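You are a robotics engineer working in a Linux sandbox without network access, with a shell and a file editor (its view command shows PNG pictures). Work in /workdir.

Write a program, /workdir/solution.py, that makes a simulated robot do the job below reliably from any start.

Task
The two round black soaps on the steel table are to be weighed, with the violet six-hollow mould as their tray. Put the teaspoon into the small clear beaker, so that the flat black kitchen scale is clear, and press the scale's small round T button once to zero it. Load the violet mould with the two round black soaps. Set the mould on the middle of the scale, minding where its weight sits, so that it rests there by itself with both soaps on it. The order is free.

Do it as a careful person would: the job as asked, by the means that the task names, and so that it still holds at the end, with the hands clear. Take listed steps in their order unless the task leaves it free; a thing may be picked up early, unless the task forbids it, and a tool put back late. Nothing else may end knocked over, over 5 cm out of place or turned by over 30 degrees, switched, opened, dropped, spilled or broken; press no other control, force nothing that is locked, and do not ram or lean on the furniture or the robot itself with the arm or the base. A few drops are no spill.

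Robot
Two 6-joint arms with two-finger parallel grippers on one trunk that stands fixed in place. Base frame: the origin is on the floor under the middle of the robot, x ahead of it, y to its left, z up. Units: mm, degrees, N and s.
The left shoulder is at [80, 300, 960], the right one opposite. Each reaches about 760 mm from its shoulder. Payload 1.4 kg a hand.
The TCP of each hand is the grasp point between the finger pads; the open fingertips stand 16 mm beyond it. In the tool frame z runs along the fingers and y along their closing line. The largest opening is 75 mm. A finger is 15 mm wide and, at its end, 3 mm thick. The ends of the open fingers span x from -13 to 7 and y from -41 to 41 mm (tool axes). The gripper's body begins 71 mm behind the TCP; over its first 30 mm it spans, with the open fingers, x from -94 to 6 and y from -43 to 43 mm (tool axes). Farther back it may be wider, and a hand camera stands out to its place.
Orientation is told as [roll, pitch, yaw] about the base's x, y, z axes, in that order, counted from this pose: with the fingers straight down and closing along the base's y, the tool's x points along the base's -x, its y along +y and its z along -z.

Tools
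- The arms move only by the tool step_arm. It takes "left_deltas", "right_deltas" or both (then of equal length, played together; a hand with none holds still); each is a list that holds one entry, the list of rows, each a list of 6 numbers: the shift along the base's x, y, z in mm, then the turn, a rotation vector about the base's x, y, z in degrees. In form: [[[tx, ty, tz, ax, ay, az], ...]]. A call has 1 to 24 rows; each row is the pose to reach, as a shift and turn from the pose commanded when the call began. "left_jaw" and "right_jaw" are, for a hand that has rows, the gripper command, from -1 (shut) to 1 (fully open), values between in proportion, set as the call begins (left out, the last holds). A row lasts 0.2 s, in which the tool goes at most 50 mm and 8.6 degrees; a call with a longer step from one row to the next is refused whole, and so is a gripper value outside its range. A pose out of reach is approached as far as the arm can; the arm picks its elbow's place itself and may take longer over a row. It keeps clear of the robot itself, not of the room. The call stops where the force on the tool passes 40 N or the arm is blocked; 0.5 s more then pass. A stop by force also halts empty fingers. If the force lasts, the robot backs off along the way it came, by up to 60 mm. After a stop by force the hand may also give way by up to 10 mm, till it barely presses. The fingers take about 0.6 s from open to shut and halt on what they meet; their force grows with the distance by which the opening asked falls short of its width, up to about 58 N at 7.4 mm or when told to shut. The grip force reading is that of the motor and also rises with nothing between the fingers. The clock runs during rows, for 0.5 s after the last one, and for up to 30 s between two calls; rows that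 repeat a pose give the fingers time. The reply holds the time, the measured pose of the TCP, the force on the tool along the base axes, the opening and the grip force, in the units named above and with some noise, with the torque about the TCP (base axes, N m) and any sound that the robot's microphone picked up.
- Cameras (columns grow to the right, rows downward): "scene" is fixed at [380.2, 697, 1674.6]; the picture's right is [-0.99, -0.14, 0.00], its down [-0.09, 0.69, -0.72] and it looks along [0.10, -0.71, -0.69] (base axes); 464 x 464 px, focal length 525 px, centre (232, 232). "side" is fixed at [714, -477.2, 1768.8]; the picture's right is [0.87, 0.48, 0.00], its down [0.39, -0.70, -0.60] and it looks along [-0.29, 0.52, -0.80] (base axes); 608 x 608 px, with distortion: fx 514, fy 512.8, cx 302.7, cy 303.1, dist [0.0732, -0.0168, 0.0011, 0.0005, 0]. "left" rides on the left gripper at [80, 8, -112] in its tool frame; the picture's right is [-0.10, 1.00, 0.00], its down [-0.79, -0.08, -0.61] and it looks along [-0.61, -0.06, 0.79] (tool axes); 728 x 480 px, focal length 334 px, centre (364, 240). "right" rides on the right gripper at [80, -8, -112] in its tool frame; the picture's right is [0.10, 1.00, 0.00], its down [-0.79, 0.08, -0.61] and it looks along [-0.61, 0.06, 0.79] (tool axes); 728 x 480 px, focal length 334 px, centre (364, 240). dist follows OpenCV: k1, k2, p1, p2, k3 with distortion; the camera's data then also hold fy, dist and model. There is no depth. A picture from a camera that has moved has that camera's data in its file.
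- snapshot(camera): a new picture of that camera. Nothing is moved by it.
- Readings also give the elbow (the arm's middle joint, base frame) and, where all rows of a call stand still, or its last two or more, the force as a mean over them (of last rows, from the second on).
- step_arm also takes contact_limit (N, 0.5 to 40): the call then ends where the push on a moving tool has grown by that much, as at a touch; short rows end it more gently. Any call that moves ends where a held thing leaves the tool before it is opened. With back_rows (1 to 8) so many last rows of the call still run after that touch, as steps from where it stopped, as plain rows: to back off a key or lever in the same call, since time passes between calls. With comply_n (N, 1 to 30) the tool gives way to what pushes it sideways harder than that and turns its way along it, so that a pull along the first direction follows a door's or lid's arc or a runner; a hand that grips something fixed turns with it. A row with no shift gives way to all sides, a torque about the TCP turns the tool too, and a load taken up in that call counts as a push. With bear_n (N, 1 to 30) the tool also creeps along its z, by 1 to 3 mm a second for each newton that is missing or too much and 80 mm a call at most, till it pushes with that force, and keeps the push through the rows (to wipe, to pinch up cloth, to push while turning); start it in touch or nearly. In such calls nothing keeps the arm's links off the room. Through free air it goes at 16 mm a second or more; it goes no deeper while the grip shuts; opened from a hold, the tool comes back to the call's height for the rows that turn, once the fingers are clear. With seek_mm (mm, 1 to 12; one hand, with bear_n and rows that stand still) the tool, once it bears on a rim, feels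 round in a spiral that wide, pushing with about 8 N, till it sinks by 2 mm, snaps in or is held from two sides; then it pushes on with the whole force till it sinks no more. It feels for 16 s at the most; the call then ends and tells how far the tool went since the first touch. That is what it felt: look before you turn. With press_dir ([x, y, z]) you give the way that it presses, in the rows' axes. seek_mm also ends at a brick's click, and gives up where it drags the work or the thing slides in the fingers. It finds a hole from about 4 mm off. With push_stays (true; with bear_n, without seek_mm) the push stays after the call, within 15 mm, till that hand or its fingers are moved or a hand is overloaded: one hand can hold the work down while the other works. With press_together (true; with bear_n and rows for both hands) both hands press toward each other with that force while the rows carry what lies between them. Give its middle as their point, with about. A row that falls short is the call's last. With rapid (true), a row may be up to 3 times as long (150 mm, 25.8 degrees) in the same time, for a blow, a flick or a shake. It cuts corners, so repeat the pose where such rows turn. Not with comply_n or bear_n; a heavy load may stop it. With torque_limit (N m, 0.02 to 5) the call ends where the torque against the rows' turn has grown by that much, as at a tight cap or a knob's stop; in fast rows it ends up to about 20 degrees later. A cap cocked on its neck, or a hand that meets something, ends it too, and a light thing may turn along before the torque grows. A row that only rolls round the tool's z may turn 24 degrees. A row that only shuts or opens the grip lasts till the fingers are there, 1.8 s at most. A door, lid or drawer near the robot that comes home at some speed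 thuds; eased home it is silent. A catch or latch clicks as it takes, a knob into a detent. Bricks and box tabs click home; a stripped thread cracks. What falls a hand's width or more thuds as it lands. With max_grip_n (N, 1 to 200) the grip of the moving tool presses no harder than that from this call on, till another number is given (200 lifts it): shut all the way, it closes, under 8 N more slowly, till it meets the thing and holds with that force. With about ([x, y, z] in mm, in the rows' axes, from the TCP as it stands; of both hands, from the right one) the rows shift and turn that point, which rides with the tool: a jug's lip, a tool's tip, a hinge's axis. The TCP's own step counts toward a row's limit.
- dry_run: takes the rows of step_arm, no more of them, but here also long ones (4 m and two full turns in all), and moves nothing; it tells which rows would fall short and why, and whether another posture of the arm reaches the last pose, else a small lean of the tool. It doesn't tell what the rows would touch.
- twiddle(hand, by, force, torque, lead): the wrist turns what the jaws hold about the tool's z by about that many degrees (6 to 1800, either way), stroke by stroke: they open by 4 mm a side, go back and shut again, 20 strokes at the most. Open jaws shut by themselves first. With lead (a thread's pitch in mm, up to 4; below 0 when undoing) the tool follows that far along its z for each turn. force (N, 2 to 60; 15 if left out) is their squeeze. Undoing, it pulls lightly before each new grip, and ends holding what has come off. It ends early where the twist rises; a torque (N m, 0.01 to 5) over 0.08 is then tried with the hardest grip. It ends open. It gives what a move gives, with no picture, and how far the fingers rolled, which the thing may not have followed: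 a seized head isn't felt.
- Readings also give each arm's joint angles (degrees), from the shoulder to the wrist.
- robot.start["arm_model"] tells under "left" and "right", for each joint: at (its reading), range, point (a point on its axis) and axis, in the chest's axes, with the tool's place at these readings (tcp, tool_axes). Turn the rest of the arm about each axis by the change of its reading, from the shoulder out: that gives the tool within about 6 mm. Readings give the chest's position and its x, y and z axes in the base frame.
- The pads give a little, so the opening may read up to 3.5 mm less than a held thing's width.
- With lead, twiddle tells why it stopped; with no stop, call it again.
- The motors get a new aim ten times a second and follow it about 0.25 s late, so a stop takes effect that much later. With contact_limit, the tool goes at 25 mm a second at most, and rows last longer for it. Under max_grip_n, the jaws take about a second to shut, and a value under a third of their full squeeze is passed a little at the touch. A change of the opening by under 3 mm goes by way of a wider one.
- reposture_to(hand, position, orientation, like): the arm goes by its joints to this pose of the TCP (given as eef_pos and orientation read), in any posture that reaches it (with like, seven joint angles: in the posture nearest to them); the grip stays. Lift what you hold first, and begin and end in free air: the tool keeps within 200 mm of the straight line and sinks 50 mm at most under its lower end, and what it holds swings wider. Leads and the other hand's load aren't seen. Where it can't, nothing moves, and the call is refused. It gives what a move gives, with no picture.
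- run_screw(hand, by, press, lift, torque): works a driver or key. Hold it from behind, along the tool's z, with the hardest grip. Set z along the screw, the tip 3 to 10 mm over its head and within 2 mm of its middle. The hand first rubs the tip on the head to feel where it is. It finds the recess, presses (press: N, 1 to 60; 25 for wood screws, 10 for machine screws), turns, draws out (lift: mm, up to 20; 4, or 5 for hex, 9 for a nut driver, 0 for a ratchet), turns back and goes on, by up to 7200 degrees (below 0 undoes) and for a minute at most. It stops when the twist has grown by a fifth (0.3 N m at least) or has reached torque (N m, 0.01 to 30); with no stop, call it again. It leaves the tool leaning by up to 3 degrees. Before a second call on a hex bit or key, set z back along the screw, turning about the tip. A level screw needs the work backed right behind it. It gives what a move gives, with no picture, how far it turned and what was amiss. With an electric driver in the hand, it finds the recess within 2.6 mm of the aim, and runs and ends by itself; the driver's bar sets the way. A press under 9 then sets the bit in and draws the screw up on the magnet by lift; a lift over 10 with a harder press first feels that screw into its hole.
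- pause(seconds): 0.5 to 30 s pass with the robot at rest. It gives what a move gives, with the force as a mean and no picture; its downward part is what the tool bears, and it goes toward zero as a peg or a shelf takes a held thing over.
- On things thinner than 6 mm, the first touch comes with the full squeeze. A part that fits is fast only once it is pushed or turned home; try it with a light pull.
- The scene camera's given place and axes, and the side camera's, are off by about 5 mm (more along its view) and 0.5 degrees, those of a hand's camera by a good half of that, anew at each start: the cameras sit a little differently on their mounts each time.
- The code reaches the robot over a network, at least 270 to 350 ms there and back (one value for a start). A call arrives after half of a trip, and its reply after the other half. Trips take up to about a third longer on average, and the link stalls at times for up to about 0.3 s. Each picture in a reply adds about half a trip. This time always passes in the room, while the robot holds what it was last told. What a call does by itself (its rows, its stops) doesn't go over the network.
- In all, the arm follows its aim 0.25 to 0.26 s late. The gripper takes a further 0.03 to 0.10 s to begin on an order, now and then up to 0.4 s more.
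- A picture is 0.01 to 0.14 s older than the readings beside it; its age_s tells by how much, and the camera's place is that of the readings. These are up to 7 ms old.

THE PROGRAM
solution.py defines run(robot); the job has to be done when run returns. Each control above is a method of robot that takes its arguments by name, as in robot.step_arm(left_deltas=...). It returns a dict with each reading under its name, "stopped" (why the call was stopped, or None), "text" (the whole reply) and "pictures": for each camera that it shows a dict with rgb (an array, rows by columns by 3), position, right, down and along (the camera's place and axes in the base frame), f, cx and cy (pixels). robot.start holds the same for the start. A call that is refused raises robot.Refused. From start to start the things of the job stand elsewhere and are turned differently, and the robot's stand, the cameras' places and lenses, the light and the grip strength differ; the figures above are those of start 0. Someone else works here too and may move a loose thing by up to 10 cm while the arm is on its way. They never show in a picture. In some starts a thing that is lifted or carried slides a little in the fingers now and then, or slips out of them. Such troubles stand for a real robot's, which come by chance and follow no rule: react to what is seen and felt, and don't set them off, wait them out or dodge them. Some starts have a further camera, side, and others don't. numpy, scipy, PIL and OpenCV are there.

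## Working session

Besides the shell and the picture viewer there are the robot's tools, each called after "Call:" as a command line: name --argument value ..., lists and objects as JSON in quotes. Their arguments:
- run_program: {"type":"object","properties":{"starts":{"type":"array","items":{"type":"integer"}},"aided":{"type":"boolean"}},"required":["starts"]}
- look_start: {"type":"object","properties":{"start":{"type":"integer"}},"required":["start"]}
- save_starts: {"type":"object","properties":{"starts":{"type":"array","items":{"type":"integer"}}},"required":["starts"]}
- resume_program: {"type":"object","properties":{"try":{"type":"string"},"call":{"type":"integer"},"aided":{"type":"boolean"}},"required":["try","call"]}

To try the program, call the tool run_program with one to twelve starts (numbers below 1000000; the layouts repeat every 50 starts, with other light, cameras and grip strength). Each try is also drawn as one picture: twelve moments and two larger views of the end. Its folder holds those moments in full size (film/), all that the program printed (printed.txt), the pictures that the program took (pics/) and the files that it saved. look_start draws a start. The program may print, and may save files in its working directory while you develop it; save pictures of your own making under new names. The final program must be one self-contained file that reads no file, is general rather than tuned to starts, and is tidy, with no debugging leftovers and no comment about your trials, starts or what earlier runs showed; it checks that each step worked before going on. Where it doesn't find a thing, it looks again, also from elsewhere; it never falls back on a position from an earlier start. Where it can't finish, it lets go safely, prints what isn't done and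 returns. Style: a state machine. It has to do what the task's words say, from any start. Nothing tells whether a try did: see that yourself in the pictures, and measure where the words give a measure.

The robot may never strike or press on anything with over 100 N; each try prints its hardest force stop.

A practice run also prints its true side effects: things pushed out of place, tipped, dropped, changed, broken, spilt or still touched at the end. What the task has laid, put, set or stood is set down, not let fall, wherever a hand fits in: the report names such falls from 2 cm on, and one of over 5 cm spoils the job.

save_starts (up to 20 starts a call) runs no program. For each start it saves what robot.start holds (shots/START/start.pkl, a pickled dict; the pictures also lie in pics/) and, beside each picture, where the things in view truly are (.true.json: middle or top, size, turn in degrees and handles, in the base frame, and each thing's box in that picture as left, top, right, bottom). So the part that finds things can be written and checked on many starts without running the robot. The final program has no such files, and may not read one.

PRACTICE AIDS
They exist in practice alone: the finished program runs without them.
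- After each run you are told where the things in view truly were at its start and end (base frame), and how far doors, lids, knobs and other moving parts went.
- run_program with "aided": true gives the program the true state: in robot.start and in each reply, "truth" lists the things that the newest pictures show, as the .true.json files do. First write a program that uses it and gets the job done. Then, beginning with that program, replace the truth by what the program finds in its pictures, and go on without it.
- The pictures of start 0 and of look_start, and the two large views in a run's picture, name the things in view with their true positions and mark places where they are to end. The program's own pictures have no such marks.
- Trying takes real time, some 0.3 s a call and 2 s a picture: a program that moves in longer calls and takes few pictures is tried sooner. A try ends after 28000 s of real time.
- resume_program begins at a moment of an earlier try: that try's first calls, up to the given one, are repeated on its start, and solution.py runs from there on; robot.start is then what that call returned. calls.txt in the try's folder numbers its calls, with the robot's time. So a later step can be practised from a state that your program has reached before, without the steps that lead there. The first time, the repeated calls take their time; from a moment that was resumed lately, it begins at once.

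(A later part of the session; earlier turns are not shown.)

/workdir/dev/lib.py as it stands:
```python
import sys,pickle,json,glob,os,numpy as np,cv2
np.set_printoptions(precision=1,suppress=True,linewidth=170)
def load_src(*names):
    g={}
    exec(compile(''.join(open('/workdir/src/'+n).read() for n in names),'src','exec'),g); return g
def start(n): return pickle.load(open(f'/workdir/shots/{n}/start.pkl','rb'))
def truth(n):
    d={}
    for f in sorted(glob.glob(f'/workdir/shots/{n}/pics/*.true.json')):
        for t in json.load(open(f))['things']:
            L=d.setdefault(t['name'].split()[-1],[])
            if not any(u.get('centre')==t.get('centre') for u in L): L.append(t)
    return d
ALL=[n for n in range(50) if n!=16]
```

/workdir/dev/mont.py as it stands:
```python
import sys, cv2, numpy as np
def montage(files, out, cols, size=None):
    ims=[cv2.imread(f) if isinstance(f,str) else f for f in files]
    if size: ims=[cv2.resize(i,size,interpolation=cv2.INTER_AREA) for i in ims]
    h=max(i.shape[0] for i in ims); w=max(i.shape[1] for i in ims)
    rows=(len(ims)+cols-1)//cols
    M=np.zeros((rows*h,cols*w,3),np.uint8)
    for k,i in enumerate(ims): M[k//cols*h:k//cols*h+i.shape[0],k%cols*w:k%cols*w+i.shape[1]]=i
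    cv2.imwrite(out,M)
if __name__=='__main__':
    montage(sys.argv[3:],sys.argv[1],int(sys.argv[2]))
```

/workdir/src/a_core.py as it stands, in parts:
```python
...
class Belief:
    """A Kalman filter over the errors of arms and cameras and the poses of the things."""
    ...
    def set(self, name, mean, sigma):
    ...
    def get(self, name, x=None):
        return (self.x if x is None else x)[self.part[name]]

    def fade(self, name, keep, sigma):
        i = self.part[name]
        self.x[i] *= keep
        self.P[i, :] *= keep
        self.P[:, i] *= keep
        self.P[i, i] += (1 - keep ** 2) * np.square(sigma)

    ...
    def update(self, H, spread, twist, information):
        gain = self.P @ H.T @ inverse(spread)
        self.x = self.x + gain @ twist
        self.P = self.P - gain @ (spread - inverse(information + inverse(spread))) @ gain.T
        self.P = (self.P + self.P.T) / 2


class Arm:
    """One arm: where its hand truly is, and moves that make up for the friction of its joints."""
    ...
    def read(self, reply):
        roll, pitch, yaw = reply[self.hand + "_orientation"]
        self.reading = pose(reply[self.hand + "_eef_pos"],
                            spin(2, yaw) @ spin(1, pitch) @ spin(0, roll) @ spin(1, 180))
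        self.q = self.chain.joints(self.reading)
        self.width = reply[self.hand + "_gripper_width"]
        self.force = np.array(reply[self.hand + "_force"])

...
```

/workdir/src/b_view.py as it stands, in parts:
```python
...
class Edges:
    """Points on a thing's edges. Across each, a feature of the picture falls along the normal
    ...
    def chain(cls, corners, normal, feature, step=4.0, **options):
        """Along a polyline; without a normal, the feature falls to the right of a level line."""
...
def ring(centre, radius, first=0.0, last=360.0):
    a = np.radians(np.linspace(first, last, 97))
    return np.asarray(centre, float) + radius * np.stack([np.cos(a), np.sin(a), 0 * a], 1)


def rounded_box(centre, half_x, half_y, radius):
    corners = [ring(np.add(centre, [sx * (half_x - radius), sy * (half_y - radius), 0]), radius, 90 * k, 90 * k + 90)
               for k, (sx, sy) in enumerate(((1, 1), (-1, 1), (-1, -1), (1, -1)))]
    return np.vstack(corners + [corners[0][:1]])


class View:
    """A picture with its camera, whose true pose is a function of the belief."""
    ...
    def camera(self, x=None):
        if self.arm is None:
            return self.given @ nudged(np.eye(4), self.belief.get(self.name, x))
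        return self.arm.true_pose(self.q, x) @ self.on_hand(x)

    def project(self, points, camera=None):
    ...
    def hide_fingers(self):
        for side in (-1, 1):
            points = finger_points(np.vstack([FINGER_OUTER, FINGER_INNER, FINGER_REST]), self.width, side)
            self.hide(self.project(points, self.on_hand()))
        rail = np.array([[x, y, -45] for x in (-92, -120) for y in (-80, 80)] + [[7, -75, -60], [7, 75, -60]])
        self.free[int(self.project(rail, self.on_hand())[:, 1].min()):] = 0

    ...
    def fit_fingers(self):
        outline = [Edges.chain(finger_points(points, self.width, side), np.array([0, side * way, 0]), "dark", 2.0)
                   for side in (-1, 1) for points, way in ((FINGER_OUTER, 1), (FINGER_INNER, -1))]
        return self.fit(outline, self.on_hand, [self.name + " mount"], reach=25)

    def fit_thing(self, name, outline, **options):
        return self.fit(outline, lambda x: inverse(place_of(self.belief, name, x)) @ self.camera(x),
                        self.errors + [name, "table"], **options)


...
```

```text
truly, at the end (base frame, mm): teaspoon middle [495.0, 49.0, 925.0], turned 53.0 degrees; lab beaker middle [488.0, 279.0, 947.0], turned 45.0 degrees; kitchen scale tare button middle [434.0, -5.0, 919.0], slid to -0.0 (shut 0.0, open 2.0); round charcoal soap middle [430.0, -380.0, 912.0], turned -90.0 degrees; left violet soap mould middle [470.0, -180.0, 915.0], turned 0.0 degrees; round charcoal soap middle [550.0, -380.0, 912.0], turned -90.0 degrees; kitchen scale pan top [538.0, 50.0, 918.0], turned -90.0 degrees; saucepan of soap batter middle [835.0, -364.0, 963.0], turned -90.0 degrees; cordless stick blender middle [825.0, -435.0, 1085.0], turned -90.0 degrees; kitchen scale middle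 [520.0, 50.0, 909.0], turned -90.0 degrees; splash goggles middle [716.0, 441.0, 919.0], turned -87.0 degrees
truly, parts that move: kitchen scale tare button slides from 0 (shut) to 2 (open) mm: -0 at the start, -0 to -0 on the way, -0 at the end
fingers 0.9901960784313726 [ 0.1 -3.   0.6 -0.2  0.1  0.2]
fingers 1.0 [ 2.4  0.5 -0.3 -0.   0.2 -0. ]
2.0 left [ 305.6  300.  1020.5] [-0.1  0.1  1.1] F [-0.6 -1.9 -1.5] w 74.8 0.1 m15  
4.1 right [ 298.5 -244.9 1019.2] [-0.9 -0.4 -0.2] F [ 0.1 -0.7 -1.9] w 75.1 0.0 m14  
9.1 left [ 425.7   39.4 1067.6] [-1.  -2.3  0.6] F [-2.7  2.4 -1.7] w 74.8 0.0 gap 116 rows 13 
look left 0.91 1.4 moved [-1.4 -3.4  6.1 -1.2 -1.5 -0.7] err [-2.7 -2.4  2.5 -0.7 -0.8 -0.7]
11.8 left [ 491.6   99.2 1018.7] [ 1.1  0.9 -0.9] F [1.2 0.2 2.1] w 74.8 0.1 gap 82 rows 4 
look left 0.0 6.0 moved [0. 0. 0. 0. 0. 0.] err [-1.2 -2.4  2.6 -0.5 -1.  -0.7]
15.2 left [ 426.5  304.2 1103.3] [4.6 0.9 1.9] F [ 3.5 -0.1  3. ] w 74.8 0.0 gap 94 rows 9 
look left 0.7 9.2 moved [-2.2 -1.1  3.4 -0.5 -0.3 -0.1] err [-2.8 -2.3  5.6 -0.6 -1.5 -0.8]
17.4 left [ 433.4  311.6 1066.4] [-2.7 -0.8 -2. ] F [ 1.6 -0.9  2.1] w 74.8 0.0 gap 66 rows 2 
look left 0.69 0.7 moved [-0.4  0.8 -0.3 -0.  -0.  -0. ] err [-1.9 -0.9  5.4 -0.6 -1.7 -0.7]
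21.4 left [491.9  49.4 986.1] [-3.1  0.4  1.1] F [-8.9  4.6 -3.8] w 22.0 0.2 gap 50 rows 11 
look left 0.66 6.0 moved [-2.3 -0.2 -0.4  0.   0.  -0.1] err [-3.5 -1.3  2.7 -0.7 -0.6 -0.9]
25.8 left [ 298.7  331.9 1048. ] [-1.3  1.9 -2. ] F [ 3.1 -0.8  2.3] w 75.2 0.1 gap 75 rows 13 
27.7 right [ 394.3 -250.4 1083.9] [ 0.   0.6 -0.4] F [-4.4  0.5 -2.9] w 75.1 0.0 gap 106 rows 4 
look right 0.95 2.9 moved [-0.4 -0.   2.1 -2.7 -0.1  0.2] err [-1.8 -0.2 -0.3 -2.8  0.6  0.2]
30.6 right [ 460.  -383.6 1030.8] [-1.1 -1.3 -0. ] F [-8.7  2.5 -5.3] w 75.1 0.1 gap 91 rows 5 
look right 0.88 0.8 moved [-0.3  0.8  0.3  0.1  0.1 -0. ] err [-2.7  2.3 -0.4 -2.4  1.6  0.4]
32.9 right [ 421.5 -380.5  974.5] [ 1.5 -0.5 -0.5] F [ 4.9 -1.8  2.1] w 75.1 0.0 gap 34 rows 3 
look right 0.83 1.2 moved [0.8 0.5 0.1 0.  0.1 0. ] err [-2.6  2.4 -0.7 -2.2  1.8  0.2]
35.4 right [ 539.9 -380.2  976.7] [-0.1 -0.2  1.7] F [-9.9  1.3 -3.5] w 75.1 0.0 gap 35 rows 4 
look right 1.0 1.7 moved [ 0.4 -1.   0.3 -0.  -0.  -0. ] err [-2.   2.5 -1.2 -2.3  1.7  0.1]

start 35: the program ran to its end; ended at 33 s after 23 calls; force stops 0; side effects: none; picture: runs/012_start35/film.png
truly, at the start (base frame, mm): teaspoon middle [528.0, 124.0, 925.0], turned 0.0 degrees; lab beaker middle [428.0, 364.0, 947.0], turned 16.0 degrees; kitchen scale tare button middle [434.0, 95.0, 919.0], slid to -0.0 (shut 0.0, open 2.0); round charcoal soap middle [430.0, -280.0, 912.0], turned -90.0 degrees; left violet soap mould middle [470.0, -80.0, 915.0], turned 0.0 degrees; round charcoal soap middle [550.0, -280.0, 912.0], turned -90.0 degrees; kitchen scale pan top [538.0, 150.0, 918.0], turned -90.0 degrees; kitchen scale middle [520.0, 150.0, 909.0], turned -90.0 degrees
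truly, at the end (base frame, mm): teaspoon middle [528.0, 124.0, 925.0], turned 0.0 degrees; lab beaker middle [428.0, 364.0, 947.0], turned 16.0 degrees; kitchen scale tare button middle [434.0, 95.0, 919.0], slid to -0.0 (shut 0.0, open 2.0); round charcoal soap middle [430.0, -280.0, 912.0], turned -90.0 degrees; left violet soap mould middle [470.0, -80.0, 915.0], turned 0.0 degrees; round charcoal soap middle [550.0, -280.0, 912.0], turned -90.0 degrees; kitchen scale pan top [538.0, 150.0, 918.0], turned -90.0 degrees; saucepan of soap batter middle [835.0, -264.0, 963.0], turned -90.0 degrees; kitchen scale middle [520.0, 150.0, 909.0], turned -90.0 degrees; cordless stick blender middle [825.0, -335.0, 1085.0], turned -90.0 degrees
truly, parts that move: kitchen scale tare button slides from 0 (shut) to 2 (open) mm: -0 at the start, -0 to -0 on the way, -0 at the end
fingers 0.9803921568627451 [-1.1 -1.4  5.4 -0.1  0.2  0. ]
fingers 0.9803921568627451 [ 2.8  2.2 -5.9 -0.2 -0.1  0. ]
2.0 left [ 300.   244.2 1020.3] [1.2 0.4 0.5] F [-3.   1.8 -3.2] w 75.0 0.0 m14  
4.0 right [ 304.7 -303.7 1018.6] [ 1.8 -1.4 -1.2] F [ 0.2  0.2 -3. ] w 75.4 0.0 m14  
7.4 left [ 419.6  130.5 1070.8] [0.6 1.9 3.8] F [-3.4  1.7 -3.8] w 75.0 0.1 gap 111 rows 7 
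look left 1.0 2.2 moved [-0.9 -1.5  5.6 -0.5 -1.5  2.5] err [-2.5 -0.7  2.3 -0.2 -0.7  2.5]
9.9 left [ 488.   183.1 1025.6] [-0.1 -2.4  1.5] F [-0.5 -0.9  0.4] w 75.0 0.0 gap 89 rows 4 
look left 0.82 3.9 moved [-0.5 -0.2 -0.3 -0.1  0.1 -0.3] err [-3.2 -0.2  1.8  0.4 -0.1  2.2]
13.4 left [ 417.9  380.6 1103. ] [ 0.9 -0.9  1.6] F [4.5 0.6 4.2] w 75.0 0.0 gap 89 rows 10 
look left 1.0 4.1 moved [ 0.5 -0.5  1.4 -0.2 -0.2  0. ] err [-2.6 -0.8  3.   0.  -0.3  2.4]
15.6 left [ 380.3  381.8 1072.8] [ 0.3  0.2 -0.5] F [ 4.4 -0.4  3.8] w 75.0 0.1 gap 67 rows 3 
look left 0.99 0.5 moved [-0.3  0.3 -0.4 -0.1  0.  -0. ] err [-3.   0.1  2.2  0.3 -0.2  2.3]
19.3 left [528.  120.4 973.2] [  0.   -3.6 -11.8] F [ 5.3 -2.  -0.6] w 21.9 0.0 gap 50 rows 10 
look left 0.99 2.1 moved [-0.4  0.3 -1.3 -0.   0.1 -0.1] err [-2.1 -0.9  0.9  0.  -0.4  2.3]
22.9 left [ 296.9  333.2 1056.8] [-3.1  3.2  6.8] F [2.6 0.  3.4] w 74.7 0.1 gap 51 rows 10 
24.9 right [ 396.3 -165.7 1083.5] [-2.4  2.1 -0.8] F [-7.2 -2.9 -5.9] w 75.4 0.1 gap 112 rows 5 
look right 0.99 9.3 moved [-0.   6.2  8.8 -0.1 -4.7  1.2] err [-1.3  5.7  6.2 -0.4 -4.   1.2]
27.4 right [ 454.2 -293.4 1032. ] [ 0.9 -1.7  4.2] F [1.1 0.1 2.3] w 75.4 0.0 gap 87 rows 4 
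look right 1.0 6.5 moved [-3.1 -2.6 -1.  -0.  -0.1  0. ] err [-1.2  1.   5.  -1.9 -3.8  1.4]
29.6 right [ 418.8 -279.6  968.4] [-1.2  0.4 -6.6] F [4.1 0.3 0.8] w 75.4 0.0 gap 35 rows 3 
look right 0.93 4.1 moved [ 0.1 -1.4 -0.1  0.1 -0.1 -0.1] err [-0.2  0.5  4.6 -1.7 -3.8  1.3]
32.0 right [ 541.2 -279.9  976.2] [1.2 0.1 1.2] F [4.8 0.3 4.2] w 75.4 0.0 gap 35 rows 4 
look right 0.94 16.9 moved [-2.4  2.2 -2.9 -0.   0.2  0.1] err [-2.3  3.3  3.4 -1.7 -3.5  1.5]

start 44: the program ran to its end; ended at 33 s after 23 calls; force stops 0; side effects: none; picture: runs/012_start44/film.png
truly, at the start (base frame, mm): teaspoon middle [611.0, 154.0, 925.0], turned -132.0 degrees; lab beaker middle [586.0, 444.0, 947.0], turned 56.0 degrees; kitchen scale tare button middle [534.0, 95.0, 919.0], slid to -0.0 (shut 0.0, open 2.0); round charcoal soap middle [530.0, -280.0, 912.0], turned -90.0 degrees; left violet soap mould middle [570.0, -80.0, 915.0], turned 0.0 degrees; round charcoal soap middle [650.0, -280.0, 912.0], turned -90.0 degrees; kitchen scale pan top [638.0, 150.0, 918.0], turned -90.0 degrees; kitchen scale middle [620.0, 150.0, 909.0], turned -90.0 degrees
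truly, at the end (base frame, mm): teaspoon middle [611.0, 154.0, 925.0], turned -132.0 degrees; lab beaker middle [586.0, 444.0, 947.0], turned 56.0 degrees; kitchen scale tare button middle [534.0, 95.0, 919.0], slid to -0.0 (shut 0.0, open 2.0); round charcoal soap middle [530.0, -280.0, 912.0], turned -90.0 degrees; left violet soap mould middle [570.0, -80.0, 915.0], turned 0.0 degrees; round charcoal soap middle [650.0, -280.0, 912.0], turned -90.0 degrees; kitchen scale pan top [638.0, 150.0, 918.0], turned -90.0 degrees; saucepan of soap batter middle [935.0, -264.0, 963.0], turned -90.0 degrees; cordless stick blender middle [925.0, -335.0, 1085.0], turned -90.0 degrees; kitchen scale middle [620.0, 150.0, 909.0], turned -90.0 degrees; blender's run key middle [925.0, -335.0, 1265.0], slid to -0.0 (shut 0.0, open 2.0)
truly, parts that move: kitchen scale tare button slides from 0 (shut) to 2 (open) mm: -0 at the start, -0 to -0 on the way, -0 at the end; blender's run key slides from 0 (shut) to 2 (open) mm: -0 at the start, -0 to -0 on the way, -0 at the end
fingers 0.9607843137254902 [-0.2  2.5 -2.6 -0.1  0.2  0. ]
fingers 0.9411764705882353 [ 1.5  0.8 -2.9  0.1  0.  -0.1]
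2.0 left [ 397.9  303.3 1021.4] [-0.7  0.7  1.1] F [ 5.6 -1.5  1.1] w 74.8 0.1 m13  
4.0 right [ 398.5 -302.7 1018.8] [-0.5  0.7 -0.8] F [-1.2 -0.3 -2.5] w 75.2 0.1 m13  
7.3 left [ 505.3  127.3 1058.8] [0.5 0.3 0.1] F [-6.3  3.5 -4.3] w 74.8 0.1 gap 111 rows 6 
look left 1.0 4.0 moved [-0.3  5.  -0.8 -1.2  2.3  2.9] err [-2.2  5.8 -5.2 -0.8  3.3  2.9]
9.8 left [ 577.3  194.9 1018.9] [ 3.3 -1.2  4.7] F [-10.3  -0.3  -4.1] w 74.8 0.1 gap 80 rows 4 
look left 0.0 2.1 moved [0. 0. 0. 0. 0. 0.] err [-4.4  5.6 -6.4 -1.3  4.   2.7]
13.2 left [ 507.   386.4 1088.4] [ 3.2  0.3 -3.3] F [-2.4 -0.6 -2.2] w 74.8 0.1 gap 89 rows 9 
look left 1.0 2.7 moved [-0.5 -0.9  1.1 -0.3  0.   0. ] err [-5.2  0.4 -4.  -2.8  2.8  2.9]
15.4 left [ 507.7  466.5 1053. ] [ 0.4  1.9 -2.9] F [4.2 2.5 2.5] w 74.8 0.1 gap 65 rows 3 
look left 1.0 0.1 moved [ 0.2 -0.2  0.1 -0.   0.1 -0. ] err [-5.8 -1.3 -4.1 -3.5  2.7  2.8]
19.6 left [609.8 152.7 988.7] [-1.2 -1.3  3.7] F [0.3 1.  2.7] w 21.4 0.0 gap 50 rows 13 
look left 0.96 2.1 moved [-0.3 -1.3 -0.2 -0.1 -0.  -0.2] err [-3.3  5.7 -7.8 -1.4  3.6  2.4]
23.2 left [ 299.8  329.  1048.8] [-0.2 -1.  -1.2] F [ 1.9 -0.9  1.3] w 74.9 0.0 gap 70 rows 10 
25.3 right [ 473.7 -171.2 1071.9] [ 1.2 -0.7  3.3] F [-5.4 -2.9 -3.8] w 75.2 0.1 gap 105 rows 5 
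look right 0.92 4.2 moved [ 2.  -4.2 -4.1 -1.2  2.1 -1. ] err [-0.  -4.8 -8.1 -1.5  3.1 -1. ]
28.1 right [ 544.7 -294.1 1026.2] [ 0.3 -0.   2.1] F [-13.2   0.4  -6.9] w 75.2 0.0 gap 83 rows 4 
look right 0.89 14.7 moved [-0.2  3.6  2.6  0.1  0.4  0.1] err [-2.4  0.4 -6.4 -0.5  3.8 -0.8]
30.3 right [ 519.8 -279.6  971.8] [-0.2  0.4 -3.2] F [ 2.8 -1.  -0.3] w 75.2 0.1 gap 35 rows 3 
look right 0.93 2.4 moved [ 0.8 -0.7  0.3  0.1 -0.1 -0. ] err [-2.1 -1.4 -5.  -0.6  3.5 -0.8]
32.7 right [ 639.1 -279.1  977.7] [-0.9  0.9  2.7] F [-13.   -0.1  -4.3] w 75.2 0.0 gap 34 rows 4 
look right 0.98 14.6 moved [-1.8  2.9 -1.   0.1  0.2  0.1] err [ -3.5   1.1 -10.7  -0.4   4.1  -0.9]
```

```bash
cd /workdir/dev; cat >> lib.py <<'E'
def dataset(g,pattern='/workdir/runs/012_start*/data.pkl'):
    """yields (n, tag, view, true camera, truth) with cameras calibrated on the true mould"""
    from types import SimpleNamespace as NS
    G=NS(**g); HOL=[(x,y) for x in(-40.5,40.5) for y in(-79,0,79)]
    M=[G.Edges.chain(G.rounded_box([0,0,30],86,125.5,12),None,'violet',5)]+[G.Edges.chain(G.ring([x,y,30],33)[::-1],None,'violet',5) for x,y in HOL]
    for f in sorted(glob.glob(pattern)):
        n=int(f.split('start')[1].split('/')[0]); st,D=pickle.load(open(f,'rb')); T=truth(n%50)
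        b=G.Belief(); arms={h:G.Arm(NS(start=st),b,h) for h in G.HANDS}; b.set('table',900,[.01]); b.set('mould',[*T['mould'][0]['centre'][:2],0,0],[.01]*4)
        for h in G.HANDS: G.View(h,st['pictures'][h],b,arms[h]).fit_fingers()
        for cam,tag,r,rd in D:
            for h in G.HANDS: arms[h].read(rd[h])
            if cam in arms: b.fade(cam+' play',.3,G.Arm.PLAY)
            v=G.View(cam,r['pictures'][cam],b,arms.get(cam))
            if cam in arms: v.hide_fingers()
            v.fit_thing('mould',M,coarse=(tag=='first'),reach=None if cam in arms else 12,needed=.45)
            for t in r['truth']:
                k=t['name'].split()[-1]
                if k in('teaspoon','beaker'): T[k]=[t]
            yield n,cam+' '+tag,v,v.camera(),dict(T)
def crop(v,c,centre,r,size=190,lines=()):
    p=v.project(np.array([centre],float),c)[0]; k=size/2/(r*v.focal[0]/max((centre-c[:3,3])@c[:3,2],30))
    M=np.array([[k,0,size/2-p[0]*k],[0,k,size/2-p[1]*k]]); im=cv2.warpAffine(v.rgb[...,::-1].astype(np.uint8),M,(size,size),flags=cv2.INTER_CUBIC)
    for L in lines:
        for q in v.project(L,c)@M[:,:2].T+M[:,2]:
            if (0<=q).all() and (q<size).all(): im[int(q[1]),int(q[0])]=(0,0,255)
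    return im
E
cat > f5.py <<'E'
from lib import *
from mont import montage
g=load_src('a_core.py','b_view.py'); globals().update(g)
A,B=[],[]
for n,tag,v,c,T in dataset(g):
    b=np.r_[T['beaker'][0]['centre'][:2],900.]
    if tag in('scene fixed','left first','left beaker region','left beaker'): A.append(crop(v,c,b+[0,0,48],75,lines=[ring(b+[0,0,95],35)[::4],ring(b+[0,0,2],25)[::4]]))
    s=np.r_[T['soap'][len(B)%2]['centre'][:2],900.]
    if tag in('scene fixed','right soaps','right soap hover'): B.append(crop(v,c,s+[0,0,12],60,lines=[ring(s+[0,0,24],32.5)[::4],ring(s,32.5)[::4]]))
montage(A,'m.png',8); montage(B,'m2.png',8)
E
python f5.py
```

```text
(no output)
```

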